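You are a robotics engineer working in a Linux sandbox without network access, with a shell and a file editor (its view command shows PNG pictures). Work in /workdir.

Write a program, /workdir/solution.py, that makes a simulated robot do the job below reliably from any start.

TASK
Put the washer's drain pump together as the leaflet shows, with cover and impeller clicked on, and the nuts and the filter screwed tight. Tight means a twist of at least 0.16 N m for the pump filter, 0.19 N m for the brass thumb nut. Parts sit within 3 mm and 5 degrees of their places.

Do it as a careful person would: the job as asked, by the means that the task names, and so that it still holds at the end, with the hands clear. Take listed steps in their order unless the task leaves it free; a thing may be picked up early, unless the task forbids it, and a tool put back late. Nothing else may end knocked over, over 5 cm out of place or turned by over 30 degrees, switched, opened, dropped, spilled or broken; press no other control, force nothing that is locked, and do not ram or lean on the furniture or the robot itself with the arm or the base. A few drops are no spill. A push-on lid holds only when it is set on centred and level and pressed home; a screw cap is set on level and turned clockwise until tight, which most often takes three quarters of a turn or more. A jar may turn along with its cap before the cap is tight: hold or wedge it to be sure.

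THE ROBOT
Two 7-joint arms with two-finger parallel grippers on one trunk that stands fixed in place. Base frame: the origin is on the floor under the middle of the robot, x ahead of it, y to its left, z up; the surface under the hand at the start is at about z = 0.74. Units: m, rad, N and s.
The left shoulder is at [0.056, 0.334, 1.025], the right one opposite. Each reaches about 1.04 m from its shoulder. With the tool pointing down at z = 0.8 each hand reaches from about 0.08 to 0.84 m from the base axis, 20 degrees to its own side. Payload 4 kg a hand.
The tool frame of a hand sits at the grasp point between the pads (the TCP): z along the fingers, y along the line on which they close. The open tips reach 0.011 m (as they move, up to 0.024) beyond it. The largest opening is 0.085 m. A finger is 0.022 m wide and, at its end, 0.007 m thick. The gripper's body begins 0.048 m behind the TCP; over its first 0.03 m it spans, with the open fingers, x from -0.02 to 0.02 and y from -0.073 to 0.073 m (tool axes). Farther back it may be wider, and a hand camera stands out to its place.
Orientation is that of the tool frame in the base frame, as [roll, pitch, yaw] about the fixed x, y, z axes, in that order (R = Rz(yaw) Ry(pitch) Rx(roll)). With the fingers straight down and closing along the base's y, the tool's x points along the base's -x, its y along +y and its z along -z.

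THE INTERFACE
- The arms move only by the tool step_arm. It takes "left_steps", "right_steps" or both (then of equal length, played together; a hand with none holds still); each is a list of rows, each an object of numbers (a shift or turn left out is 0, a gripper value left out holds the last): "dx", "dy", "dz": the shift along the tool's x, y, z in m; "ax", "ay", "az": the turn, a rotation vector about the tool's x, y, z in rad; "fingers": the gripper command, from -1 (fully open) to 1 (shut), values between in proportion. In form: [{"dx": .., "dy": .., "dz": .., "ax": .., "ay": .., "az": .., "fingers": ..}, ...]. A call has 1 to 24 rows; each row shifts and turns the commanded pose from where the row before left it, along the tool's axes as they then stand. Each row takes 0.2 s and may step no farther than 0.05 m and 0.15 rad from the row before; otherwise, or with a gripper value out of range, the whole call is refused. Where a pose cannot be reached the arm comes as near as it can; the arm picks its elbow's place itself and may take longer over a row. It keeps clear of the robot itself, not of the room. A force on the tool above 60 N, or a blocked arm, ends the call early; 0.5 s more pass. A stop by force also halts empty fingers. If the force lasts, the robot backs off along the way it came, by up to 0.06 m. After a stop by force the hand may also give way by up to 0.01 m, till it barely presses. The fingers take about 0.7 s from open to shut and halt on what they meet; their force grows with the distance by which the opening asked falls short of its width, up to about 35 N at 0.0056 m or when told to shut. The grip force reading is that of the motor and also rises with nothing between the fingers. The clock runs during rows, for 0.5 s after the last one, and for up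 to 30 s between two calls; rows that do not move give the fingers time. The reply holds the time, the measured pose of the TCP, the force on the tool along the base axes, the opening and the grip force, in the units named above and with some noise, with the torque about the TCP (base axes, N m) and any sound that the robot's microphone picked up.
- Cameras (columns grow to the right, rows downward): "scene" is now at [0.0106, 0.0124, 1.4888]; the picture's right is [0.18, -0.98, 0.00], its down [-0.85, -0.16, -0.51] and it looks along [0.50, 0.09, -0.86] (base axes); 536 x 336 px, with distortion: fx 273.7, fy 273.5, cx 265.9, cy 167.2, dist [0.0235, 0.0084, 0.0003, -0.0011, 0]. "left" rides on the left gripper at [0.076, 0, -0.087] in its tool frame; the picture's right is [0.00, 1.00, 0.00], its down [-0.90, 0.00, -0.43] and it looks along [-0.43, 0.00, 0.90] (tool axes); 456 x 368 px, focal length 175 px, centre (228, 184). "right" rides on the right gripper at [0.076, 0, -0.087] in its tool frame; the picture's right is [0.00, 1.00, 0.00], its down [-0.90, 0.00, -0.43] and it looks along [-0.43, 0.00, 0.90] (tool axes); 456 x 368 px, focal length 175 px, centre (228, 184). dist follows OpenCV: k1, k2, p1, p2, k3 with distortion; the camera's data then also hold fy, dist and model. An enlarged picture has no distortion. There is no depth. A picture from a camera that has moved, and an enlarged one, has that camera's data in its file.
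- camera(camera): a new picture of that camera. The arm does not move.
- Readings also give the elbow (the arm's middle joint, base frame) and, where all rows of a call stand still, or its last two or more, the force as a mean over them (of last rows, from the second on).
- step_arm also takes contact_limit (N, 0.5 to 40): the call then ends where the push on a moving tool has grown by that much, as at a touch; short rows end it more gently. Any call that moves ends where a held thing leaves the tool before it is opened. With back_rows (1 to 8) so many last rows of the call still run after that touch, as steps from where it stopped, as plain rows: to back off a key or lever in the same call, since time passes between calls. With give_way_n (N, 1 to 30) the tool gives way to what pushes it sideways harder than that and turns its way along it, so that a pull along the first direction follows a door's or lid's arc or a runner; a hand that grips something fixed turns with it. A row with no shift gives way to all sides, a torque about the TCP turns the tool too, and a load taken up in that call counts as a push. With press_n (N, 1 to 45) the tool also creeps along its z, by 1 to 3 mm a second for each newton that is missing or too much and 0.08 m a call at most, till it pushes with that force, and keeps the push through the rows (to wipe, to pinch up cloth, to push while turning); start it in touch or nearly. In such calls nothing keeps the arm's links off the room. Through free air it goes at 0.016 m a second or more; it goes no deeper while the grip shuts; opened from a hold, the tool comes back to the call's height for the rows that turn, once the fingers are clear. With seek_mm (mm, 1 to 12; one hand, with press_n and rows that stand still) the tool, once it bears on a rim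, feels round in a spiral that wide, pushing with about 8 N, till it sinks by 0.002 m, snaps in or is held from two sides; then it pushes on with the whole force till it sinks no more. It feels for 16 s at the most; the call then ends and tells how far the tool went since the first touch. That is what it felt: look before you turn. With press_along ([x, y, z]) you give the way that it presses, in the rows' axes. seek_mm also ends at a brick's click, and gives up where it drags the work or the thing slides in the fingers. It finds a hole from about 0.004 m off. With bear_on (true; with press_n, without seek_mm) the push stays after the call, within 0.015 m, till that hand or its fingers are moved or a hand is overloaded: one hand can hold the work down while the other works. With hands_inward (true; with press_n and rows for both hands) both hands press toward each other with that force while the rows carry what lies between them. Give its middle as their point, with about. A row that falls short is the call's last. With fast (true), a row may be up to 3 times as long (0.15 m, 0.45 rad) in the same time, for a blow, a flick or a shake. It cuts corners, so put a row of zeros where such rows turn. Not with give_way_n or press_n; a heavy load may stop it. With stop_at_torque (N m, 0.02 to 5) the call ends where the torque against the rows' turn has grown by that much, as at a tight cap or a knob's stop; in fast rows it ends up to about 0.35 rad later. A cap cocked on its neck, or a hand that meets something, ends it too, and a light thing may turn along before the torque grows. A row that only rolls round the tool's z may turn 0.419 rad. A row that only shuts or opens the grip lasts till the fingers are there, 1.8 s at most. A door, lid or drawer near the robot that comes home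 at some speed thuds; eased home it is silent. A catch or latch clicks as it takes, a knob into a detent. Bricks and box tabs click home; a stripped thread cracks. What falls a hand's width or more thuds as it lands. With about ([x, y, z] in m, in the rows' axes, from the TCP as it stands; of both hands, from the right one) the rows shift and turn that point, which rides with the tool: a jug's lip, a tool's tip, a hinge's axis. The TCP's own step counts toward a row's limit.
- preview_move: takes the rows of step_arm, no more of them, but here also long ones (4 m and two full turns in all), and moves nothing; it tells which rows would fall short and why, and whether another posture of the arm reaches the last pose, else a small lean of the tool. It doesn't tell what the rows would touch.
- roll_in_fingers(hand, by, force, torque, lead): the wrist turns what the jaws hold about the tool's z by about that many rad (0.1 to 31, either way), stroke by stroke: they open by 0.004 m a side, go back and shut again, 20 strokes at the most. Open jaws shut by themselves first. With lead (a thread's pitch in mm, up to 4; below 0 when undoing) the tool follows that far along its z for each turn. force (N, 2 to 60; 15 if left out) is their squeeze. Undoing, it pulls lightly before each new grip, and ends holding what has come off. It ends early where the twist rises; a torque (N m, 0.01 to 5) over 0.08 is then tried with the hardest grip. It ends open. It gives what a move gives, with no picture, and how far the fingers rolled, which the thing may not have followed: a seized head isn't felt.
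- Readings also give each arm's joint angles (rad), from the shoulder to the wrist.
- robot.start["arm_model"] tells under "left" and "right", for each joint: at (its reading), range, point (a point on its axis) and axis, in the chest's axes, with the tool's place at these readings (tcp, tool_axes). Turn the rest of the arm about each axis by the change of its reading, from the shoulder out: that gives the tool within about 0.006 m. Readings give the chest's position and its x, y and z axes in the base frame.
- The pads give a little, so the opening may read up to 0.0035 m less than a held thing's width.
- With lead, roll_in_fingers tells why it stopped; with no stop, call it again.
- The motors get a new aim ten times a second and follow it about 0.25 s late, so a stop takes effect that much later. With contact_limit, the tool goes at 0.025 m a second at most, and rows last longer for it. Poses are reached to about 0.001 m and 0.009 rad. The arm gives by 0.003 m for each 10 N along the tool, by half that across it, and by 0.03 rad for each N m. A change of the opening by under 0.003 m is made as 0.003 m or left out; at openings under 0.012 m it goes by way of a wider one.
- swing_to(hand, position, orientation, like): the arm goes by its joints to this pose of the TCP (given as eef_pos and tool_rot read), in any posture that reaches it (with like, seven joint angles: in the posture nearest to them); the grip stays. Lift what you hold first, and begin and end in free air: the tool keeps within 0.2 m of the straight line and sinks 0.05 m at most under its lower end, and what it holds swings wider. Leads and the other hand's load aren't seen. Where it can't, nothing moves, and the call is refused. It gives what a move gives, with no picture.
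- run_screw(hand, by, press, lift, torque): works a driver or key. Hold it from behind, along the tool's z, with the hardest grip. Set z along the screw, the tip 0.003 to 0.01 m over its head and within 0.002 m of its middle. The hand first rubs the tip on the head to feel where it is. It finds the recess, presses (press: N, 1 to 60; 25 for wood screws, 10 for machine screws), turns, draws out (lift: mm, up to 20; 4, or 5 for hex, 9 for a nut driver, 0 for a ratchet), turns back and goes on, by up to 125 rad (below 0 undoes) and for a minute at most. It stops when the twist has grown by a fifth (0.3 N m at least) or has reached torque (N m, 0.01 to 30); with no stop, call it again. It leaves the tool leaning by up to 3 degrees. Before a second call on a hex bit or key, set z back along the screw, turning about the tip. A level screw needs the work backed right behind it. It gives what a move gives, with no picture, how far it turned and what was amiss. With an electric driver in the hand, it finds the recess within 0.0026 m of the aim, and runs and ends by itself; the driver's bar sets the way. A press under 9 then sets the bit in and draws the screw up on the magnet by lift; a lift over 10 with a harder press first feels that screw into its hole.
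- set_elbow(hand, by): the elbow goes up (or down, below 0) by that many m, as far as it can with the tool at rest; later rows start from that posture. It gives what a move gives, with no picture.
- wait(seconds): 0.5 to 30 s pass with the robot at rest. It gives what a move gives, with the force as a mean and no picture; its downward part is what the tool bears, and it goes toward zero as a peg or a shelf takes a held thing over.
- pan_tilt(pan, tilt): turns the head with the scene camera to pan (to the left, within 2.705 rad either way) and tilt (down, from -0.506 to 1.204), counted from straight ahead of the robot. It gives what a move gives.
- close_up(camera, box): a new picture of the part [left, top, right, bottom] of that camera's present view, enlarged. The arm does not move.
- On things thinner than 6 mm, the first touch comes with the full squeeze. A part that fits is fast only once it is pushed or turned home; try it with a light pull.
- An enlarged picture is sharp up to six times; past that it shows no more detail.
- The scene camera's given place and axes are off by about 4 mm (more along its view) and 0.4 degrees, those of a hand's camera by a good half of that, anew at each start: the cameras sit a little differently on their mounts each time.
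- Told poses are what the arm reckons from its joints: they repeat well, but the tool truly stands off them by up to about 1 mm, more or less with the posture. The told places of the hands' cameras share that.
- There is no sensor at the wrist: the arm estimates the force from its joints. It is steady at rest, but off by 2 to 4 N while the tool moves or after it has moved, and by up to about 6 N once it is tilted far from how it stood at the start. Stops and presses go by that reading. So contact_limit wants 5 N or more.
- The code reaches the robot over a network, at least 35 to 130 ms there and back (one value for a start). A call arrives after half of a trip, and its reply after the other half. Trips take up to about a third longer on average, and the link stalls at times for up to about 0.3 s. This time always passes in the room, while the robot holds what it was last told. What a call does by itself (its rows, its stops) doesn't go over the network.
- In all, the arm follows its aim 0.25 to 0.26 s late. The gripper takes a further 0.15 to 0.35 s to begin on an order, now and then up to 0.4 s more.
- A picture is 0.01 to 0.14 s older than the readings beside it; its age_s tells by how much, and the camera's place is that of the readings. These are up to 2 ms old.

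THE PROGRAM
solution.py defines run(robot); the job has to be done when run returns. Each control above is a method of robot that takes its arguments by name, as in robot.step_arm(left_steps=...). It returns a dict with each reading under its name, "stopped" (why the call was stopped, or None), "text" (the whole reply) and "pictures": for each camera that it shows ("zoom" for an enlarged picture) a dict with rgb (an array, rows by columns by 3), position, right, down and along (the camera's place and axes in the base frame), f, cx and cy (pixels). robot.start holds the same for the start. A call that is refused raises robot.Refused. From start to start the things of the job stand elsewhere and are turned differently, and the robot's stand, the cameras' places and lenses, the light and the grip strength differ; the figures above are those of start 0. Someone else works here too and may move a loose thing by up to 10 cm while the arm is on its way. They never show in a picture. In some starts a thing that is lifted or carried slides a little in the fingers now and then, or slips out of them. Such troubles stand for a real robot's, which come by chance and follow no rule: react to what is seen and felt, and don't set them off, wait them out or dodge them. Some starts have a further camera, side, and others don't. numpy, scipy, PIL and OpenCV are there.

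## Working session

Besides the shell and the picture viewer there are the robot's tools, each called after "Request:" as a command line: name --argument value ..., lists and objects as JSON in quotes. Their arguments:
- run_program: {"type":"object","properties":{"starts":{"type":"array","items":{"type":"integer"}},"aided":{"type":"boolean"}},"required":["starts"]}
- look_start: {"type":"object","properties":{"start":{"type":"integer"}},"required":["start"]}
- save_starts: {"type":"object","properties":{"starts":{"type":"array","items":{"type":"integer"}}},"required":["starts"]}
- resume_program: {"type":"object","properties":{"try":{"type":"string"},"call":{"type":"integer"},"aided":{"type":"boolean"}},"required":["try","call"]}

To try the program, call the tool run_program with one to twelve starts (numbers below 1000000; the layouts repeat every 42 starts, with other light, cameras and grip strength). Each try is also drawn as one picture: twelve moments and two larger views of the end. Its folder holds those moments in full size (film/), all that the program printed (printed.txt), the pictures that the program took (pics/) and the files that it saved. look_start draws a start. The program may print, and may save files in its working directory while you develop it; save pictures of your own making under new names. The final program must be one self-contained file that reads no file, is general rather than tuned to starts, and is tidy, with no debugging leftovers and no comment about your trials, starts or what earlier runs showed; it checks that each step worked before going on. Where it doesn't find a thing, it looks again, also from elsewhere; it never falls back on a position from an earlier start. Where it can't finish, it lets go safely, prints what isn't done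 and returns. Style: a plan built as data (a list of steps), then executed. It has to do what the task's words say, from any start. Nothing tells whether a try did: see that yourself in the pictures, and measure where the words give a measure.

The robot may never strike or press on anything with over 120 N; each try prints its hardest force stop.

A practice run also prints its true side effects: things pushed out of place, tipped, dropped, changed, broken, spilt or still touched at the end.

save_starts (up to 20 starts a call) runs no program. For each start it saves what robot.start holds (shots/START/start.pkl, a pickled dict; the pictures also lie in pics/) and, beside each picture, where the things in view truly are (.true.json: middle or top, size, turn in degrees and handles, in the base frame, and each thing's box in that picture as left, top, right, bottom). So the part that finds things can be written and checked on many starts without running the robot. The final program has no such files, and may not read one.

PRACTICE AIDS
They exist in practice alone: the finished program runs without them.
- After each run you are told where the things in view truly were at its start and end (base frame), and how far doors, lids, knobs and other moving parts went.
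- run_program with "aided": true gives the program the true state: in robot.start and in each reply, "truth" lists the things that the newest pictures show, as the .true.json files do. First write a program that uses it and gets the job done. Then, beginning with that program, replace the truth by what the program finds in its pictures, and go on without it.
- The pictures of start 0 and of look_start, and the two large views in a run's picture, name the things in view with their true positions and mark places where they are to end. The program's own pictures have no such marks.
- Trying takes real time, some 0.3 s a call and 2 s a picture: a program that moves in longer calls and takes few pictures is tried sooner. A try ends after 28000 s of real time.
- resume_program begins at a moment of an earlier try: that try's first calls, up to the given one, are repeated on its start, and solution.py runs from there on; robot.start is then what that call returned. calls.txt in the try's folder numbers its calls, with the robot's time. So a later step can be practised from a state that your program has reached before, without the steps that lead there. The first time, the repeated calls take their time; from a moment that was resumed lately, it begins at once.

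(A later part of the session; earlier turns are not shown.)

```bash
cd /workdir/dev; cat head.py vis.py shapes.py
```

```text
from dataclasses import dataclass
from functools import lru_cache

import cv2
import numpy as np
from numpy.linalg import inv
from scipy.spatial.transform import Rotation

X, Y, Z = np.eye(3)


def unit(v):
    v = np.asarray(v, float)
    return v / np.maximum(np.linalg.norm(v, axis=-1, keepdims=True), 1e-12)


def frame(position=(0, 0, 0), turn=(0, 0, 0)):
    """A 4 x 4 pose from a position and a rotation vector or matrix."""
    pose = np.eye(4)
    turn = np.asarray(turn, float)
    pose[:3, :3] = turn if turn.ndim == 2 else Rotation.from_rotvec(turn).as_matrix()
    pose[:3, 3] = position
    return pose


def carry(pose, points):
    return np.asarray(points, float) @ pose[:3, :3].T + pose[:3, 3]


def rotvec(pose):
    return Rotation.from_matrix(pose[:3, :3]).as_rotvec()


def slab(start, way, low, high):
    way = np.where(np.abs(way) < 1e-9, 1e-9, way)
    a, b = (low - start) / way, (high - start) / way
    return np.minimum(a, b), np.maximum(a, b)


class Box:
    def __init__(self, x, y, z, bevel=0.0, at=None):
        self.low, self.high = np.array([x, y, z], float).T
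        self.bevel, self.at = bevel, np.eye(4) if at is None else at

    def edges(self, eye, pitch):
        """Points of the edges, each with its tangent and the normals of its two faces."""
        low, high = self.low + self.bevel, self.high - self.bevel
        for i in range(3):
            j, k = (i + 1) % 3, (i + 2) % 3
            count = max(1, int((high[i] - low[i]) / pitch + 0.31))
            for sj in (-1, 1):
                for sk in (-1, 1):
                    points = np.zeros((count, 3))
                    points[:, i] = low[i] + (np.arange(count) + 0.5) / count * (high[i] - low[i])
                    points[:, j] = high[j] if sj > 0 else low[j]
                    points[:, k] = high[k] if sk > 0 else low[k]
                    yield points, np.eye(3)[i], sj * np.eye(3)[j], sk * np.eye(3)[k]

    def depth(self, start, way):
        """The share of each way that runs inside the solid."""
        rind = 0.15 + 0.35 * self.bevel
        near, far = slab(start, way, self.low + rind, self.high - rind)
        return np.minimum(far.min(1), 1) - np.maximum(near.max(1), 0)

    def distance(self, points):
        out = np.maximum(self.low - points, points - self.high)
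        return np.linalg.norm(np.maximum(out, 0), axis=1) + np.minimum(out.max(1), 0)


class Tube:
    def __init__(self, radius, z, bevel=0.0, bore=0.0, at=None):
        self.radius, self.z, self.bore = radius, z, bore
        self.bevel, self.at = bevel, np.eye(4) if at is None else at

    def edges(self, eye, pitch):
        low, high = self.z[0] + self.bevel, self.z[1] - self.bevel
        for radius, side in ((self.radius - self.bevel, 1), (self.bore + self.bevel, -1))[:2 if self.bore else 1]:
            count = max(16, int(2 * np.pi * radius / pitch + 0.31))
            angle = np.arange(count) * 2 * np.pi / count
            out = np.column_stack([np.cos(angle), np.sin(angle), 0 * angle])
            for height, face in ((low, -Z), (high, Z)):
                yield radius * out + height * Z, np.cross(Z, out), side * out, face
        count = max(1, int((high - low) / pitch + 0.31))
        heights = low + (np.arange(count) + 0.5) / count * (high - low)
        spread = np.arccos(min(1.0, self.radius / max(np.hypot(*eye[:2]), 1e-6)))
        for side in (-1, 1):
            angle = np.arctan2(eye[1], eye[0]) + side * spread
            out = np.array([np.cos(angle), np.sin(angle), 0])
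            across = np.cross(Z, out) * 0.01
            yield (self.radius - self.bevel) * out + heights[:, None] * Z, Z, out + across, out - across

    def depth(self, start, way):
        rind = 0.15 + 0.35 * self.bevel
        a = np.maximum((way[:, :2] ** 2).sum(1), 1e-12)
        middle = -(start[:, :2] * way[:, :2]).sum(1) / a
        miss = (start[:, :2] ** 2).sum(1) - a * middle ** 2
        near, far = np.clip(slab(start[:, 2], way[:, 2], self.z[0] + rind, self.z[1] - rind), 0, 1)

        def within(radius):
            half = np.sqrt(np.maximum(radius ** 2 - miss, 0) / a)
            return np.maximum(np.minimum(far, middle + half) - np.maximum(near, middle - half), 0)
        return within(self.radius - rind) - (within(self.bore + rind) if self.bore else 0)

    def distance(self, points):
        out = np.column_stack([np.hypot(points[:, 0], points[:, 1]) - self.radius,
                               np.maximum(self.z[0] - points[:, 2], points[:, 2] - self.z[1])])
        return np.linalg.norm(np.maximum(out, 0), axis=1) + np.minimum(out.max(1), 0)


@lru_cache(maxsize=400)
def skin(solids):
    """Points along all edges of the solids."""
    eyes = [1000 * way for way in (X, Y, -X, -Y)]
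    return np.concatenate([carry(solid.at, edge[0]) for solid in solids
                           for eye in eyes[:4 if isinstance(solid, Tube) else 1] for edge in solid.edges(eye, 5.0)])


def outline(solids, eye, pitch):
    """Edge points seen from eye, their tangents, and their kinds: 0 turned away, 1 crease, 2 contour."""
    found = []
    for solid in solids:
        local = carry(inv(solid.at), eye)
        rows = [np.broadcast_arrays(*edge) for edge in solid.edges(local, pitch)]
        points, tangents, one, two = (np.concatenate(column) for column in zip(*rows))
        sight = unit(local - points - solid.bevel * unit(one + two))
        a, b = (one * sight).sum(1, keepdims=True), (two * sight).sum(1, keepdims=True)
        contour = a * b < 0
        points = points + solid.bevel * unit(np.where(contour, np.abs(b) * one + np.abs(a) * two, one + two))
        found.append((carry(solid.at, points), tangents @ solid.at[:3, :3].T,
                      np.where(contour, 2, a > 0).ravel()))
    return [np.concatenate(column) for column in zip(*found)]


def hidden(points, eye, bodies):
    """Which points are covered by the bodies, given as (solids, pose)."""
    covered = np.zeros(len(points), bool)
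    way = eye - points
    for solids, pose in bodies:
        for solid in solids:
            back = inv(pose @ solid.at)
            covered |= solid.depth(carry(back, points), way @ back[:3, :3].T) > 1e-4
    return covered


class View:
    """A picture with the pose of its camera."""

    def __init__(self, picture, correction=np.eye(4), covers=()):
        self.covers = covers
        axes = np.column_stack([picture[name] for name in ("right", "down", "along")])
        self.told = frame(1000 * np.asarray(picture["position"]), Rotation.from_matrix(axes).as_matrix())
        self.pose = self.told @ correction
        self.f, self.centre = picture["f"], np.array([picture["cx"], picture["cy"]]) - 0.5
        self.rgb = np.asarray(picture["rgb"], np.float32)
        self.size = np.array(self.rgb.shape[1::-1])
        self.soft = cv2.GaussianBlur(16 * np.sqrt(self.rgb + 6), (0, 0), 0.8)

    @property
    def eye(self):
        return self.pose[:3, 3]

    def project(self, points):
        local = (np.asarray(points) - self.eye) @ self.pose[:3, :3]
        return self.f * local[..., :2] / np.maximum(local[..., 2:], 1) + self.centre

    def on_level(self, pixels, height):
        """Where the rays through the pixels meet a level plane."""
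        flat = (np.asarray(pixels, float) - self.centre) / self.f
        way = np.concatenate([flat, np.ones_like(flat[..., :1])], -1) @ self.pose[:3, :3].T
        return self.eye + way * (height - self.eye[2]) / np.minimum(way[..., 2:], -1e-3)

    def shows(self, pixels, margin=3):
        return ((pixels > margin) & (pixels < self.size - 1 - margin)).all(-1)

    def sample(self, image, pixels):
        pixels = pixels.astype(np.float32)
        return cv2.remap(image, pixels[..., 0], pixels[..., 1], cv2.INTER_LINEAR, borderMode=cv2.BORDER_REPLICATE)

    def normals(self, points, tangents):
        along = unit(self.project(points + 0.1 * tangents) - self.project(points))
        return np.column_stack([-along[:, 1], along[:, 0]])

    def steps(self, pixels, normals, reach):
        """The colour steps within reach along each normal: their offsets and strengths (0 to 1)."""
        offsets = np.arange(-reach - 2, reach + 3)
        along = np.column_stack([normals[:, 1], -normals[:, 0]])
        lines = pixels[:, None] + offsets[:, None] * normals[:, None]
        colour = sum(self.sample(self.soft, lines + shift * along[:, None]) for shift in (-1.5, 0, 1.5)) / 3
        slope = np.linalg.norm(colour[:, 2:] - colour[:, :-2], axis=2) / 2
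        before, here, after = slope[:, :-2], slope[:, 1:-1], slope[:, 2:]
        peak = (here > before) & (here >= after) & self.shows(lines[:, 2:-2], 1)
        where = offsets[2:-2] + np.where(peak, (after - before) / np.maximum(4 * here - 2 * before - 2 * after, 1e-6), 0)
        return where, peak * here ** 2 / (here ** 2 + 6.0 ** 2)

    def grain(self, blur):
        """How strongly, and in which direction, edges run at each pixel (doubled angle, two channels)."""
        gx, gy = (cv2.Sobel(self.soft, cv2.CV_32F, 1 - i, i, scale=0.125) for i in (0, 1))
        xx, xy, yy = (gx * gx).sum(2), (gx * gy).sum(2), (gy * gy).sum(2)
        field = np.dstack([xx - yy, 2 * xy]) / (xx + yy + 6.0 ** 2)[..., None]
        return cv2.GaussianBlur(field, (0, 0), blur) * max(1.0, 0.7 * blur)

    def scale_at(self, point):
        """Pixels to the millimetre at a point."""
        return self.f / max((point - self.eye) @ self.pose[:3, 2], 1.0)


class Wire:
    """Straight edges, given by their ends, that cover nothing."""
    bevel, at = 0.0, np.eye(4)

    def __init__(self, *lines):
        self.lines = np.array(lines, float)

    def edges(self, eye, pitch):
        for start, end in self.lines:
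            count = max(2, int(np.linalg.norm(end - start) / pitch + 0.31))
            yield start + (np.arange(count)[:, None] + 0.5) / count * (end - start), unit(end - start), Z, -Z

    def depth(self, start, way):
        return np.zeros(len(start))


def seen_edges(solids, pose, view, others, pitch):
    """The edge points that the view should show, their tangents and their weights."""
    points, tangents, kinds = outline(solids, carry(inv(pose), view.eye), pitch)
    points = carry(pose, points)
    keep = (kinds > 0) & view.shows(view.project(points))
    keep[keep] = ~hidden(points[keep], view.eye, [(solids, pose), *view.covers, *others])
    return points[keep], tangents[keep] @ pose[:3, :3].T, np.where(kinds[keep] == 2, 1.0, 0.3)


def search(solids, poses, shifts, view, step, others=()):
    """Of all poses, each moved by all shifts, the one that lies best on the picture's edges."""
    field = view.grain(max(0.6, 0.6 * step * view.scale_at(poses[0][:3, 3])))
    best = (-np.inf, poses[0])
    for pose in poses:
        points, tangents, weights = seen_edges(solids, pose, view, others, max(1.5, step))
        if len(points) < 10:
            continue
        nx, ny = view.normals(points, tangents).T
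        wanted = np.column_stack([nx * nx - ny * ny, 2 * nx * ny]) * weights[:, None] / weights.sum()
        scores = (view.sample(field, view.project(points + shifts[:, None])) * wanted).sum((1, 2))
        if scores.max() > best[0]:
            best = (scores.max(), frame(shifts[scores.argmax()]) @ pose)
    return best[1]


def fit(solids, pose, views, pivot, slack, others=(), reach=2.0):
    """Pull a model onto the edges of the views, starting within about reach of them.

    slack tells how far it may shift along and turn about the axes of pivot.
    Returns the pose and the share of the model's edges that the pictures show.
    """
    change, stiffness = np.zeros(6), np.diag(1 / np.square(slack))
    now, share = pose, 0.0
    for width in reach * np.array([1, 0.7, 0.5, 0.35, 0.25, 0.15, 0.1, 0, 0]):
        normal, pull, met, total = stiffness.copy(), -stiffness @ change, 0.0, 1e-9
        for view in views:
            scale = view.scale_at(now[:3, 3])
            points, tangents, weights = seen_edges(solids, now, view, others, max(0.8, 4 / scale))
            if len(points) < 10:
                continue
            pixels, normals = view.project(points), view.normals(points, tangents)
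            sigma = max(width * scale, 0.2 * scale, 0.8)
            offsets, strength = view.steps(pixels, normals, int(3 * sigma) + 1)
            belief = strength * np.exp(-0.5 * (offsets / sigma) ** 2)
            sure = belief.sum(1)
            error = (belief * offsets).sum(1) / np.maximum(sure, 1e-9)
            motions = [np.broadcast_to(axis, points.shape) for axis in pivot[:3, :3].T]
            motions += [np.cross(axis, points - pivot[:3, 3]) for axis in pivot[:3, :3].T]
            slopes = np.column_stack([((view.project(points + 1e-4 * motion) - pixels) * normals).sum(1) / 1e-4
                                      for motion in motions])
            trust = weights * sure / (sure + 0.15) * 12 / weights.sum() / max(0.12 * scale, 0.3) ** 2
            normal += slopes.T @ (slopes * trust[:, None])
            pull += slopes.T @ (error * trust)
            met += (weights * np.minimum(2 * belief.max(1), 1)).sum()
            total += weights.sum()
        change += np.linalg.solve(normal, pull)
        now, share = pivot @ frame(change[:3], change[3:]) @ inv(pivot) @ pose, met / total
    return now, share
TABLE = 740.0
STUD_Y = 67.0
COIL_X = -55.9
WIDEST = 85.0                       # the opening of the fingers
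SAG = 0.55                          # how far a press leaves the arm's aim past the tool, for each newton
WRIST = 310.0                       # from the TCP back to the wrist
SHORTEST, LONGEST = 300.0, 722.0    # from the shoulder to the wrist
MOST_ROLL = np.radians(135)         # of the hand, either way from pointing its camera outward


def both_sides(make):
    return [solid for side in (1, -1) for solid in make(side)]


def span(side, near, far):
    return sorted((side * near, side * far))


@dataclass(frozen=True, eq=False)
class Kind:
    """What a thing looks like. Its origin is the middle of its underside, its axes are the pump's."""
    name: str
    solids: list
    folds: int      # how often it looks the same in a full turn; 0 if it is round
    tint: tuple     # log brightness, log red to green, log blue to green, against the table
    spread: tuple   # how far these vary
    patch: tuple    # inner and outer radius and height of the patch that has this tint
    radius: float
    grip: tuple = ()    # width, height of the middle of the hold, and how far the tips reach past that
    aside: float = 0.0  # how far from its axis it is held
    holds: tuple = ()   # the turns about z at which the fingers may close, if not at any
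    rests: tuple = (np.eye(4),)


# The pump body: x points away from the coil, y along the studs, z through the well.
BODY = Kind("pump body", [
    Box((-84.6, 44.6), (-79.4, 79.4), (0, 17.6), 0.7),
    Box((-73.9, -37.4), (-27, 27), (17.6, 25.7), 0.5),
    Box((-69.6, -42.2), (-20.8, 20.8), (24, 43.7), 1.5),
    Tube(20, (17.6, 54), bore=11.4),
    Tube(33.8, (53.9, 59.7), 0.4, bore=17.5),
    Tube(22.3, (59, 63.6), 0.4, bore=17.5),
] + both_sides(lambda side: [
    Box((-33.8, 17.9), span(side, 19.1, 33), (17.6, 45.7), 0.2),
    Box((-10.5, 10.5), span(side, 30, 77.4), (54, 59.7), 1.0),
    Tube(8.6, (17.6, 55), at=frame((0, side * STUD_Y, 0))),
    Tube(8.8, (59, 68.2), 0.4, at=frame((0, side * STUD_Y, 0))),
    Tube(2.7, (67.5, 89.3), 0.7, at=frame((0, side * STUD_Y, 0))),
]), 1, (-0.3, 0.28, -0.16), (0.6, 0.09, 0.09), (35, 85, 18), 95)

COVER = Kind("coil cover", [Box((-17.25, 17.25), (-24.25, 24.25), (0, 21.9), 0.5)],
             2, (-0.5, -0.4, 0.68), (0.7, 0.25, 0.25), (0, 18, 15), 30, (49, 14, 8), holds=(0, 180))

ROTOR = Kind("magnet rotor", [Tube(9.9, (0, 23.7), 0.6), Tube(2.95, (23, 54), 0.6)],
             0, (-1.1, 0.07, 0.14), (0.4, 0.12, 0.12), (0, 9, 14), 14, (6, 48, 7))

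GUIDE = Kind("shaft guide", [Tube(15.95, (0, 5.55), 0.4, bore=3.4), Tube(8.4, (4.4, 15.8), 0.4, bore=3.4)],
             0, (0.12, 0.1, 0.14), (0.2, 0.07, 0.07), (0, 15, 6), 17, (17, 13, 2.5))

IMPELLER = Kind("impeller", [Tube(7.5, (0, 16.1), 0.3), Box((-18.8, 18.8), (-1.45, 1.45), (0, 14.8), 0.3),
                             Box((-1.45, 1.45), (-18.8, 18.8), (0, 14.8), 0.3)],
                4, (-1.1, 1.25, 0.1), (0.7, 0.35, 0.18), (0, 10, 11), 19, (27, 9, 6), holds=(45, 135, 225, 315))

RING = Kind("seal ring", [Tube(28.8, (0, 8), 0.3, bore=23.2)],
            0, (-0.6, 0.8, -0.38), (0.6, 0.3, 0.22), (23, 29, 6), 30, (8, 6, 2.7), aside=24.8)

HOUSING = Kind("pump housing", [
    Tube(27.9, (0, 71.1), 0.5, bore=22.9),
    Tube(10.5, (26, 45.6), 0.5, at=frame((0, -7.5, 19.9), -np.pi / 2 * Y)),
    Tube(16.9, (23.5, 45.7), 0.5, at=frame((0, 0, 40.4), np.pi / 2 * Y)),
] + both_sides(lambda side: [
    Box((-10.8, 10.8), span(side, 24, 77.9), (0, 5), 0.3),
    Tube(3.15, (4.95, 5.05), at=frame((0, side * STUD_Y, 0))),
]), 1, (-0.3, 0.07, 0.15), (0.7, 0.07, 0.08), (0, 34, 36), 60, (56, 65, 6.5))

NUT = Kind("brass thumb nut", [Tube(12, (3.8, 13.5), 0.3, bore=3.8), Tube(9.1, (0, 5), 0.3)],
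           0, (-0.4, 0.36, -0.9), (0.8, 0.22, 0.35), (0, 11, 11), 13, (24.6, 9, 6))

# The filter lies on the rims of its cage and its cap, with its grip at any angle.
FILTER = Kind("pump filter", [Tube(19.65, (0, 35.8), 0.3), Tube(21.95, (34.6, 47.3), 0.5),
                              Tube(28.7, (46, 51.8), 0.7), Box((-24.6, 24.6), (-5.9, 5.9), (50, 69.6), 1.5)],
              2, (-0.7, -0.7, 0.13), (0.8, 0.3, 0.12), (0, 24, 26), 42, (57.8, 49.2, 10),
              rests=tuple(frame((-35, 0, 19.4), np.radians(79) * Y) @ frame(turn=roll * Z)
                    for roll in np.radians(range(0, 180, 30))))

# The edges of the open finger pads, in the tool frame.
PADS = both_sides(lambda side: [Wire(
    [(-10.1, side * 42.55, -16), (-10.1, side * 42.55, 5)], [(-5, side * 42.55, 11), (7, side * 42.55, 11)],
    [(11.9, side * 44, -25), (11.9, side * 44, 4)], [(11.9, side * 49.1, -25), (11.9, side * 49.1, 4)],
    [(10.8, side * 43.5, 9), (10.8, side * 48, 9)])])


def tip_reach(gap):
    """How far the finger tips stand beyond the TCP."""
    return np.sqrt(57.5 ** 2 - (gap / 2 - 5.6) ** 2) - 33.2


@lru_cache(maxsize=None)
def gripper(gap):
    """The hand in its tool frame."""
    half, tip = gap / 2, tip_reach(gap)
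    swing = np.arcsin((half - 5.6) / 57.5) - np.arcsin(37 / 57.5)
    knuckle = (30.6, -83.5) + 31.7 * np.array([np.cos(swing + 0.12), -np.sin(swing + 0.12)])

    def bar(side, start, end, width):
        way = np.subtract(end, start) * (side, 1)
        at = frame((0, side * start[0], start[1]), np.arctan2(way[1], way[0]) * X)
        return Box((-width / 2, width / 2), (-3, np.linalg.norm(way) + 3), (-6, 6), at=at)
    return both_sides(lambda side: [
        Box((-7, 7), span(side, half, half + 7.5), (tip - 5, tip)),
        Box((-11, 11), span(side, half, half + 7.5), (tip - 37.5, tip - 2)),
        bar(side, (half + 7, tip - 22), (half + 25.5, tip - 51), 22),
        bar(side, (half + 25.5, tip - 51), knuckle, 22),
        bar(side, (13.2, -77.5), (half + 7.5, tip - 44.5), 39),
    ]) + [Box((-20, 20), (-38, 38), (-90, -62)), Box((-60, 38), (-43, 43), (-130, -74)), Tube(47, (-330, -120))]


CAMERA = Box((38, 100), (-28, 28), (-130, -70))
```

```bash
cd /workdir/dev; cat sight.py hand.py
```

```text
CELL = 2.0
GRID = np.stack(np.meshgrid(np.arange(240, 880, CELL), np.arange(-640, 640, CELL), indexing="ij"), -1)


def silhouette(view, bodies):
    """The pixels that the bodies cover."""
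    mask = np.zeros(view.rgb.shape[:2], np.uint8)
    for solids, pose in bodies:
        for solid in solids:
            points = carry(pose, skin((solid,)))
            points = points[(points - view.eye) @ view.pose[:3, 2] > 10]
            if len(points) > 2:
                cv2.fillConvexPoly(mask, cv2.convexHull(view.project(points).round().astype(np.int32)), 1)
    return cv2.dilate(mask, np.ones((3, 3))) > 0


def tints(view):
    """Each pixel's brightness and colour against those of the table around it, and how like the table it is."""
    red, green, blue = np.log(cv2.GaussianBlur(view.rgb, (0, 0), 0.7) + 8).transpose(2, 0, 1)
    tint = np.dstack([green, red - green, blue - green])
    table = (red < green) & (blue < green - 0.02) & (green > np.median(green) - 0.7)
    if table.mean() < 0.05:
        return tint * 0, np.zeros(green.shape, np.float32)
    relative = tint - np.median(tint[table], axis=0)
    for _ in range(2):
        weight = (np.abs(relative) < (0.4, 0.06, 0.07)).all(2).astype(np.float32)[..., None] + 1e-4
        known = np.where(weight > 0.5, tint, tint - relative)
        relative = tint - cv2.blur(known * weight, (91, 91)) / cv2.blur(weight, (91, 91))[..., None]
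    return relative, np.exp(-0.5 * ((relative[..., 1:] / 0.06) ** 2).sum(2)).astype(np.float32)


def ring_mean(image, known, inner, outer):
    """The mean of the known values in a ring around each cell of the grid; what is unknown weighs little."""
    steps = np.arange(-int(outer / CELL), int(outer / CELL) + 1) * CELL
    distance = np.hypot(*np.meshgrid(steps, steps))
    kernel = ((distance >= inner) & (distance <= outer)).astype(np.float32)
    kernel /= kernel.sum()
    return cv2.filter2D(image * known, -1, kernel) / np.maximum(cv2.filter2D(known, -1, kernel), 0.6)


def likely_spots(kind, view, bodies):
    """Where on the table the colours of a view suggest such a thing: (score, point), the best first."""
    relative, bare = tints(view)
    likeness = np.exp(-0.5 * (((relative - kind.tint) / kind.spread) ** 2).sum(2)).astype(np.float32) * (1 - bare)
    inner, outer, height = kind.patch
    pixels = view.project(np.dstack([GRID, np.full(GRID.shape[:2], TABLE + height)]))
    free = (~silhouette(view, [*view.covers, *bodies])).astype(np.float32)
    known = view.sample(free, pixels) * view.shows(pixels, 1).astype(np.float32)
    score = ring_mean(view.sample(likeness, pixels), known, inner, outer)
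    score *= ring_mean(view.sample(bare, pixels), known, kind.radius + 5, 1.2 * kind.radius + 14)
    spots = []
    while len(spots) < 3 and score.max() > 0.08:
        best = GRID.reshape(-1, 2)[score.argmax()]
        spots.append((score.max(), np.array([*best, TABLE])))
        score[np.linalg.norm(GRID - best, axis=2) < 2 * outer] = 0
    return spots


def level_shifts(reach, step):
    steps = np.arange(-int(reach / step), int(reach / step) + 1) * step
    return np.array([(x, y, 0) for x in steps for y in steps if np.hypot(x, y) <= reach])


def turns(folds, step):
    """The turns about z that make a thing look different, about step apart."""
    if not folds:
        return [np.eye(4)]
    return [frame(turn=angle * Z) for angle in np.linspace(0, 2 * np.pi / folds, int(2 * np.pi / folds / step), False)]


def fit_level(kind, pose, view, bodies, reach=2.0):
    """Fit a thing that stands on something level."""
    slack = [10, 10, 0.5, 0.002, 0.002, 0.2 if kind.folds else 1e-4]
    return fit(kind.solids, pose, [view], frame(pose[:3, 3]), slack, bodies, reach)


def recognise(kind, spot, view, bodies):
    """The pose of a thing that rests near a spot, and the share of its edges that the view shows."""
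    step = 1 + kind.radius / 30
    upright = len(kind.rests) == 1
    poses = [frame(spot) @ turn @ rest for turn in turns(kind.folds if upright else 1, 3 * step / kind.radius)
             for rest in kind.rests]
    pose = search(kind.solids, poses, level_shifts(10 + 0.45 * kind.radius, step), view, step, bodies)
    return fit_level(kind, pose, view, bodies, 1.5 * step)


def in_sight(kind, pose, view, bodies):
    """The share of a thing's outline that is neither covered nor outside the picture."""
    points, _, kinds = outline(kind.solids, carry(inv(pose), view.eye), 3.0)
    points = carry(pose, points[kinds > 0])
    points = points[~hidden(points, view.eye, [(kind.solids, pose)])]
    return np.mean(view.shows(view.project(points)) & ~hidden(points, view.eye, [*view.covers, *bodies]))
ROW = ("dx", "dy", "dz", "ax", "ay", "az")


class Trouble(Exception):
    """A move or a check went wrong."""


def wrap(angle, period=2 * np.pi):
    return (angle + period / 2) % period - period / 2


def attitude(heading, lean=(0, 0, 0)):
    """The tool pointing down with its camera toward heading, then leant by a rotation vector."""
    return frame(turn=lean) @ frame(turn=heading * Z) @ frame(turn=np.pi * X)


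def raised(pose, height):
    return frame(height * Z) @ pose


def rows_through(poses):
    """The rows of step_arm that lead from the first pose through the others."""
    changes = [inv(before) @ after for before, after in zip(poses, poses[1:])]
    return [dict(zip(ROW, map(float, [*change[:3, 3] / 1000, *rotvec(change)])))
            for change in changes]


class Hand:
    """One arm with its gripper and its camera."""

    def __init__(self, robot, side):
        self.robot, self.side = robot, side
        start = robot.start
        self.read(start)
        self.aim, self.snapped = self.pose, False
        self.shoulder = 1000 * np.add(start["chest position"], start["arm_model"][side]["point"][1])
        first = View(start["pictures"][side])
        self.mount, self.correction = inv(self.pose) @ first.told, np.eye(4)
        self.f, self.size, self.calibrated = first.f, first.size, False

    def read(self, reply):
        position, angles, force, torque, gap = (np.array(reply[f"{self.side}_{name}"]) for name in (
            "eef_pos", "tool_rot", "contact_force", "torque", "finger_gap"))
        self.pose = frame(1000 * position, Rotation.from_euler("xyz", angles).as_matrix())
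        self.force, self.torque, self.gap = force, torque, 1000 * float(gap)
        return reply

    def step(self, rows, **options):
        """Play rows. Returns the reply of the last call, which tells why it stopped, if it did."""
        for first in range(0, len(rows), 24):
            try:
                reply = self.read(self.robot.step_arm(**{self.side + "_steps": rows[first:first + 24]}, **options))
            except self.robot.Refused as refusal:
                raise Trouble(f"a move was refused: {refusal}")
            self.snapped |= "snap" in reply["text"]
            if reply["stopped"]:
                break
        if "press_n" in options and "seek_mm" not in options:
            self.aim = raised(self.pose, -SAG * options["press_n"])
        elif reply["stopped"]:
            self.aim = self.pose
        else:
            for row in rows:
                change = [row.get(name, 0) for name in ROW]
                self.aim = self.aim @ frame(1000 * np.array(change[:3]), change[3:])
        return reply

    def follow(self, stops, stride, **options):
        """Move the aim of the arm along straight lines through the poses."""
        poses = [self.aim]
        for stop in stops:
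            poses += self.path(poses[-1], stop, stride)
        return self.step(rows_through(poses), **options)

    def angles(self, pose):
        """The heading and lean of a pose, and the way from the shoulder to the wrist."""
        axis = np.cross(-Z, pose[:3, 2])
        lean = unit(axis) * np.arctan2(np.linalg.norm(axis), -pose[2, 2])
        camera = (frame(turn=-lean) @ pose)[:3, 0]
        arm = carry(pose, -WRIST * Z) - self.shoulder
        outward = np.arctan2(arm[1], arm[0])
        return outward + wrap(np.arctan2(camera[1], camera[0]) - outward), lean, arm

    def strain(self, pose):
        """How near a pose is to the limits of the arm's length and the wrist's roll: 1 at the limit."""
        heading, _, arm = self.angles(pose)
        length = np.linalg.norm(arm)
        return max(abs(heading - np.arctan2(arm[1], arm[0])) / MOST_ROLL, 1 + (length - LONGEST) / 150,
                   1 + (SHORTEST - length) / 150)

    def path(self, start, end, stride=45.0, turn=0.14):
        """Poses along a straight line, rolling the way that keeps the wrist within its range."""
        (heading, lean, _), (last_heading, last_lean, _) = self.angles(start), self.angles(end)
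        way = end[:3, 3] - start[:3, 3]
        angle = abs(last_heading - heading) + np.linalg.norm(last_lean - lean)
        count = int(max(np.linalg.norm(way) / stride, angle / turn)) + 1
        return [frame(start[:3, 3] + share * way) @ attitude(heading + share * (last_heading - heading),
                                                             lean + share * (last_lean - lean))
                for share in np.arange(1, count + 1) / count]

    def can_pass(self, *stops):
        """Whether the arm can follow straight lines through the poses."""
        poses = [self.pose]
        for stop in stops:
            poses += self.path(poses[-1], stop, 400, 1.2)
        try:
            return "every row is in reach" in self.robot.preview_move(**{self.side + "_steps": rows_through(poses)})["text"]
        except self.robot.Refused:
            return False

    def go(self, *stops, stride=45.0):
        stopped = self.follow(stops, stride)["stopped"]
        if stopped:
            raise Trouble(f"the {self.side} hand was stopped: {stopped}")
        miss = inv(self.aim) @ self.pose
        trust = 0.4 if np.linalg.norm(miss[:3, 3]) < 1.5 else 1.0
        self.aim = self.aim @ frame(trust * miss[:3, 3], trust * rotvec(miss))

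    def settle(self, goal):
        """Go to a pose and work off what the joints miss it by."""
        for _ in range(3):
            self.go(goal, stride=15)
            if np.abs(goal[:3, 3] - self.pose[:3, 3]).max() < 0.7:
                break

    def feel(self, goal, force, stride=4.0):
        """Go toward a pose until something pushes back. Returns how far above the pose the tool ends."""
        self.follow([goal], stride, contact_limit=force)
        return self.pose[2, 3] - goal[2, 3]

    def press(self, force, **options):
        """Bear straight down with a force."""
        self.step([{}] * 5, press_n=force, press_along=[float(-share) for share in self.pose[2, :3]], **options)

    def lift(self, height):
        """Go straight up from where the tool is, even if its aim lies deeper."""
        goal = raised(self.pose, height)
        self.go(goal)
        if np.linalg.norm((goal - self.pose)[:3, 3]) > 2:
            self.go(goal)

    def open(self, gap):
        self.step([{"fingers": float(np.clip(1 - 2 * gap / WIDEST, -1, 1))}])

    def zoom(self, middle, share):
        """A picture of that share of the camera's view, as nearly around a pixel as the view allows."""
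        half = self.size / 2 * share
        middle = np.clip(middle, half, self.size - half)
        box = [int(round(edge)) for edge in (*(middle - half), *(middle + half))]
        picture = self.robot.close_up(camera=self.side, box=box)["pictures"]["zoom"]
        return View(picture, self.correction, [(gripper(round(self.gap)), self.pose)])

    def look(self, points):
        """A picture that is enlarged to show just the points."""
        local = carry(inv(self.pose @ self.mount @ self.correction), points)
        pixels = np.clip(self.f * local[:, :2] / np.maximum(local[:, 2:], 1) + self.size / 2, 0, self.size)
        low, high = pixels.min(0), pixels.max(0)
        return self.zoom((low + high) / 2, np.clip(((high - low + 16) / self.size).max(), 1 / 6, 1))

    def overviews(self):
        """Two pictures of what lies ahead of the fingers, whose black would upset the exposure."""
        return [self.zoom((column, 0), 0.57) for column in (0, self.size[0])]

    def calibrate(self):
        """Find where the camera really sits from how it sees the open pads."""
        view = self.look(carry(self.pose, [(x, y, z) for x in (-14, 16) for y in (-53, 53) for z in (-20, 16)]))
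        view.covers = ()
        shifts = np.concatenate([level_shifts(8, 0.7) + depth * Z for depth in np.arange(-9, 10, 1.5)])
        pose = search(PADS, [self.pose], shifts @ view.pose[:3, :3].T, view, 0.8)
        pose, share = fit(PADS, pose, [view], view.pose, [3, 3, 4, 0.001, 0.001, 0.004], reach=1.0)
        if share > 0.8:
            self.correction, self.calibrated = inv(view.told) @ self.pose @ inv(pose) @ view.pose, True
```

```bash
cd /workdir/dev; cat bench.py; cat debug.py x1.py build.sh res.sh
```

```text
# Where the hands look from, as x and y for the left hand; the right one mirrors them.
LOOKOUTS = [(600, 220), (400, 220), (500, 400), (520, 40), (680, 300), (300, 260)]
LOOKOUT_HEIGHT = 960.0
PARK = (380, 430, 1000)


@dataclass(eq=False)
class Thing:
    kind: Kind
    pose: np.ndarray = None
    seated: bool = False

    def points(self, pose=None):
        return carry(self.pose if pose is None else pose, skin(tuple(self.kind.solids)))


def around(spot, radius, height):
    return spot + np.array([(x, y, z) for x in (-radius, radius) for y in (-radius, radius) for z in (0, height)])


class Bench:
    """The two hands and what is known of the things before them."""

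    def __init__(self, robot, kinds):
        self.robot = robot
        self.hands = [Hand(robot, side) for side in ("left", "right")]
        self.body = Thing(BODY, seated=True)
        self.things = [self.body] + [Thing(kind) for kind in kinds]

    def known(self, *but):
        return [thing for thing in self.things if thing.pose is not None and thing not in but]

    def bodies(self, *but):
        return [(thing.kind.solids, thing.pose) for thing in self.known(*but)]

    def room(self, pose, gap, *but):
        """How far a hand at this pose stays from the table and the things, up to 15 mm."""
        points = carry(pose, skin((*gripper(round(gap)), CAMERA)))
        least = min(15.0, 5 * (points[:, 2].min() - TABLE))
        for thing in self.known(*but):
            own = thing.points()
            near = points[((points > own.min(0) - 15) & (points < own.max(0) + 15)).all(1)]
            for solid in thing.kind.solids if len(near) else ():
                least = min(least, solid.distance(carry(inv(thing.pose @ solid.at), near)).min())
        # The leaflet leans somewhere behind the pump, so the hand keeps from reaching past its work.
        line = max(self.body.pose[0, 3] + 140, pose[0, 3] + 40)
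        return min(least, (line + 0.3 * (points[:, 2] - TABLE) - points[:, 0]).min())

    def above(self, pose, load=None, grip=None):
        """The pose, raised until the hand and its load clear everything."""
        top = max([thing.points()[:, 2].max() for thing in self.known(load)] + [TABLE + 90])
        lowest = carry(pose, skin(tuple(gripper(20))))[:, 2].min()
        if load and grip is not None:
            lowest = min(lowest, load.points(pose @ inv(grip))[:, 2].min())
        return raised(pose, max(0.0, top + 12 - lowest))

    def route(self, start, end, load=None, grip=None):
        return [self.above(start, load, grip), self.above(end, load, grip), end]

    def make_way(self, hand, *goals):
        for other in self.hands:
            if other is not hand and any(np.linalg.norm((other.pose - goal)[:2, 3]) < 430 for goal in goals):
                self.park(other)

    def travel(self, hand, goal, load=None, grip=None):
        """Go up, across and down, once the other hand is out of the way."""
        self.make_way(hand, goal)
        hand.go(*self.route(hand.pose, goal, load, grip), stride=25 if load else 45)

    def station(self, hand, x, y, z):
        return frame((x, np.sign(hand.shoulder[1]) * y, z)) @ attitude(0)

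    def park(self, hand):
        goal = self.station(hand, *PARK)
        if np.linalg.norm(goal[:3, 3] - hand.pose[:3, 3]) > 20:
            hand.go(*self.route(hand.pose, goal))

    def wake(self, hand):
        """Swing an arm into the posture that it works in."""
        goal = self.station(hand, 400, 300, 1000)
        angles = Rotation.from_matrix(goal[:3, :3]).as_euler("xyz")
        hand.read(self.robot.swing_to(hand=hand.side, position=list(goal[:3, 3] / 1000), orientation=list(angles),
                                      like=[0, 0.4, 0, 1.6, 0, 1.2, 0]))
        hand.aim = goal

    def spot(self, hand):
        """Find what is missing in the hand's present view."""
        overviews = hand.overviews()
        for thing in sorted(self.things, key=lambda thing: -thing.kind.radius):
            if thing.pose is not None:
                continue
            kind = thing.kind
            spots = [spot for view in overviews for spot in likely_spots(kind, view, self.bodies())]
            for score, spot in sorted(spots, key=lambda spot: -spot[0])[:3]:
                if score < 0.22:
                    break
                view = hand.look(around(spot, 1.3 * kind.radius + 12, 2 * kind.patch[2]))
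                pose, share = recognise(kind, spot, view, self.bodies())
                if share > 0.65 and in_sight(kind, pose, view, self.bodies()) > 0.75:
                    thing.pose = pose
                    break

    def survey(self):
        """Look from one place after another until everything is found."""
        for x, y in LOOKOUTS:
            for hand in self.hands:
                if len(self.known()) == len(self.things):
                    return
                self.travel(hand, self.station(hand, x, y, LOOKOUT_HEIGHT))
                hand.open(WIDEST)
                if not hand.calibrated:
                    hand.calibrate()
                self.spot(hand)


# ---------------------------------------------------------------- dev only
import pickle, time, base64, sys
np.set_printoptions(precision=1, suppress=True, linewidth=200)
_N = {'calls': 0, 'pic': 0, 't': 0.0}
def _extra(r):
    keys = ('t:', 'left_', 'right_', 'chest', 'head pan')
    return ' | '.join(l for l in r['text'].split('\n') if l and not l.startswith(keys) and 'joints allow' not in l).replace('; the commanded pose now lies on the row\'s line, as far along as the tool got','').replace('the force on the tool changed by as much as was asked','TOUCH').replace('; the commanded pose is now the measured one','')
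class _Robot:
    def __init__(s, robot): s._r = robot; s.start = robot.start; s.Refused = robot.Refused
    def __getattr__(s, name):
        def call(**k):
            _N['calls'] += 1
            o = {a: b for a, b in k.items() if not a.endswith('_steps')}
            try: r = getattr(s._r, name)(**k)
            except s.Refused as e:
                L(f"#{_N['calls']} {name} REFUSED {e}"); raise
            side = k.get('hand') or ('left' if 'left_steps' in k else 'right' if 'right_steps' in k else None)
            if r.get('t') is not None: _N['t'] = r['t']
            if r.get('truth'): _N['truth'] = r['truth']
            if side and name != 'preview_move':
                rows = k.get(side + '_steps', [])
                p = np.array(r[side + '_eef_pos']) * 1000 - (0, 0, 740)
                R = Rotation.from_euler('xyz', r[side + '_tool_rot']).as_matrix()
                L(f"#{_N['calls']} t{r['t']:.0f} {name[:5]} {side[0]} n{len(rows)} {o or ''} p{p} h{np.degrees(np.arctan2(R[1,0],R[0,0])):.0f} f{np.array(r[side+'_contact_force'])} tz{r[side+'_torque'][2]:.3f} g{r[side+'_finger_gap']*1000:.1f}/{r[side+'_gripper_force']:.0f} {_extra(r)[:260]}")
            elif name == 'preview_move' and 'every row' not in r['text']: L(f"#{_N['calls']} preview {r['text'][:200]}")
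            return r
        return call
_LOG = []
def L(*a):
    if not _LOG: _LOG.append(open('log.txt', 'w'))
    _LOG[0].write(' '.join(map(str, a)) + '\n'); _LOG[0].flush()
def P(*a): L('>>', *a); print(*a)
_fit = fit
def fit(solids, pose, views, pivot, slack, others=(), reach=2.0):
    now, share = _fit(solids, pose, views, pivot, slack, others, reach)
    name = next((k.name.split()[-1] for k in (BODY, COVER, ROTOR, GUIDE, IMPELLER, RING, HOUSING, NUT, FILTER) if k.solids is solids), 'other')
    v = views[0]; _N['pic'] += 1
    d = inv(pivot) @ now @ inv(pose) @ pivot
    L(f"   fit{_N['pic']} {name} share {share:.2f} at {now[:3,3]-(0,0,740)} rot {np.degrees(rotvec(now))} moved {d[:3,3]} {np.degrees(rotvec(d))}")
    im = cv2.resize(v.rgb.astype(np.uint8), None, fx=1.5, fy=1.5, interpolation=cv2.INTER_CUBIC)
    pts, _, w = seen_edges(solids, now, v, others, max(0.8, 5 / v.scale_at(now[:3, 3])))
    for (a, b), k in zip((v.project(pts) + 0.5) * 1.5 - 0.5, w):
        cv2.circle(im, (int(round(a)), int(round(b))), 1, (255, 0, 255) if k == 1 else (0, 120, 255), -1)
    cv2.imwrite(f"fit{_N['pic']:03d}_{name}.jpg", im[..., ::-1])
    tool = v.covers[0][1] if v.covers else None
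    nm = lambda S: next((k.name.split()[-1] for k in (BODY, COVER, ROTOR, GUIDE, IMPELLER, RING, HOUSING, NUT, FILTER) if k.solids is S), 'other')
    pickle.dump(dict(name=name, start=pose, pose=now, share=share, png=cv2.imencode('.png', v.rgb.astype(np.uint8))[1], cam=v.pose, f=v.f, centre=v.centre, tool=tool,
                     gap=2 * v.covers[0][0][1].low[1] if v.covers else 85, others=[(nm(S), p) for S, p in others], caller=sys._getframe(1).f_code.co_name + '<' + sys._getframe(2).f_code.co_name), open(f"fit{_N['pic']:03d}.pkl", 'wb'))
    return now, share
def dump(bench, tag):
    d = dict(things=[(t.pose, t.seated) for t in bench.things],
             hands=[{k: v for k, v in vars(h).items() if k != 'robot'} for h in bench.hands])
    open(f"state_{tag}.txt", 'w').write(base64.b64encode(pickle.dumps(d)).decode())
    L(f"STATE {tag} after call {_N['calls']}")
def restore(robot, text):
    d = pickle.loads(base64.b64decode(text))
    bench = Bench.__new__(Bench); bench.robot = robot
    bench.body = Thing(BODY, seated=True); bench.things = [bench.body] + [Thing(s.kind) for s in PLAN]
    for t, (p, s) in zip(bench.things, d['things']): t.pose, t.seated = p, s
    bench.hands = []
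    for h in d['hands']:
        H = Hand.__new__(Hand); vars(H).update(h); H.robot = robot; bench.hands.append(H)
    return bench

def truth_of(name, near):
    c = [t for t in _N.get('truth', []) if t['name'] == name]
    return min(c, key=lambda t: np.linalg.norm(1000 * np.array(t['centre']) - near)) if c else None
_MID = {'coil cover': 11, 'magnet rotor': 27.5, 'shaft guide': 8, 'impeller': 8.3, 'seal ring': 4.3, 'pump housing': 36, 'brass thumb nut': 7, 'pump filter': 35}
def versus(part, pose, axes):
    mid = carry(pose, _MID[part.kind.name] * Z); t = truth_of(part.kind.name, mid)
    if t is None: return 'no truth'
    return f"{(1000 * np.array(t['centre']) - mid) @ axes[:3, :3]} tilt {t['tilt']} vs {np.degrees(np.arccos(np.clip(pose[2, 2], -1, 1))):.0f}"
_aim = aim
def aim(bench, hand, part, step, grip):
    before = hand.pose @ inv(grip)
    try: return _aim(bench, hand, part, step, grip)
    finally: L('   aim', part.kind.name, 'true-prior', versus(part, before, hand.pose), 'true-fit', versus(part, part.pose, hand.pose))
_print = print
def print(*a): L('>>', *a); _print(*[str(x)[:150] for x in a])
_lower = lower
def lower(hand, goal):
    ok = _lower(hand, goal); L('   lower', ok, (hand.pose - goal)[:3, 3]); return ok
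_inspect = inspect
def inspect(bench, hand, part, seat):
    z = _inspect(bench, hand, part, seat); L('   inspect', part.kind.name, round(z, 1), (inv(seat) @ part.pose)[:2, 3]); return z
def run(robot):
    robot = _Robot(robot)
    if 'STATE' in globals():
        bench = restore(robot, STATE)
        for h in bench.hands: h.snapped = False
    else:
        bench = Bench(robot, [s.kind for s in PLAN])
        for hand in bench.hands: bench.wake(hand)
        bench.survey()
        if len(bench.known()) < 10: print('missing', [t.kind.name for t in bench.things if t.pose is None])
        dump(bench, 'survey')
    try:
        for i, (step, part) in enumerate(zip(PLAN, bench.things[1:])):
            if part.seated: continue
            carry_out(bench, part, step)
            dump(bench, f'done{i}')
    except Trouble as e: print('NOT DONE', e)
    for hand in bench.hands: bench.park(hand)
#!/bin/bash
# build.sh [extra dev files...]  (none: the final program)
cd /workdir/dev
{ cat head.py; for m in vis shapes sight hand bench job; do cat $m.py; printf '\n\n'; done; for f in "$@"; do cat $f; printf '\n\n'; done; } | cat -s | python3 -c "
import sys,re
s=sys.stdin.read().rstrip()+'\n'
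s=re.sub(r'\n\n(?=(?:@|def |class ))',r'\n\n\n',s)
print(s,end='')" > ../solution.py
python3 -m py_compile ../solution.py && wc -l ../solution.py
#!/bin/bash
# res.sh RUN TAG XFILE : build a program that starts from a dumped state
cd /workdir; echo "STATE = '$(cat runs/$1/state_$2.txt)'" > dev/_state.py; grep "STATE $2 " runs/$1/log.txt | tail -1; dev/build.sh debug.py _state.py $3
```

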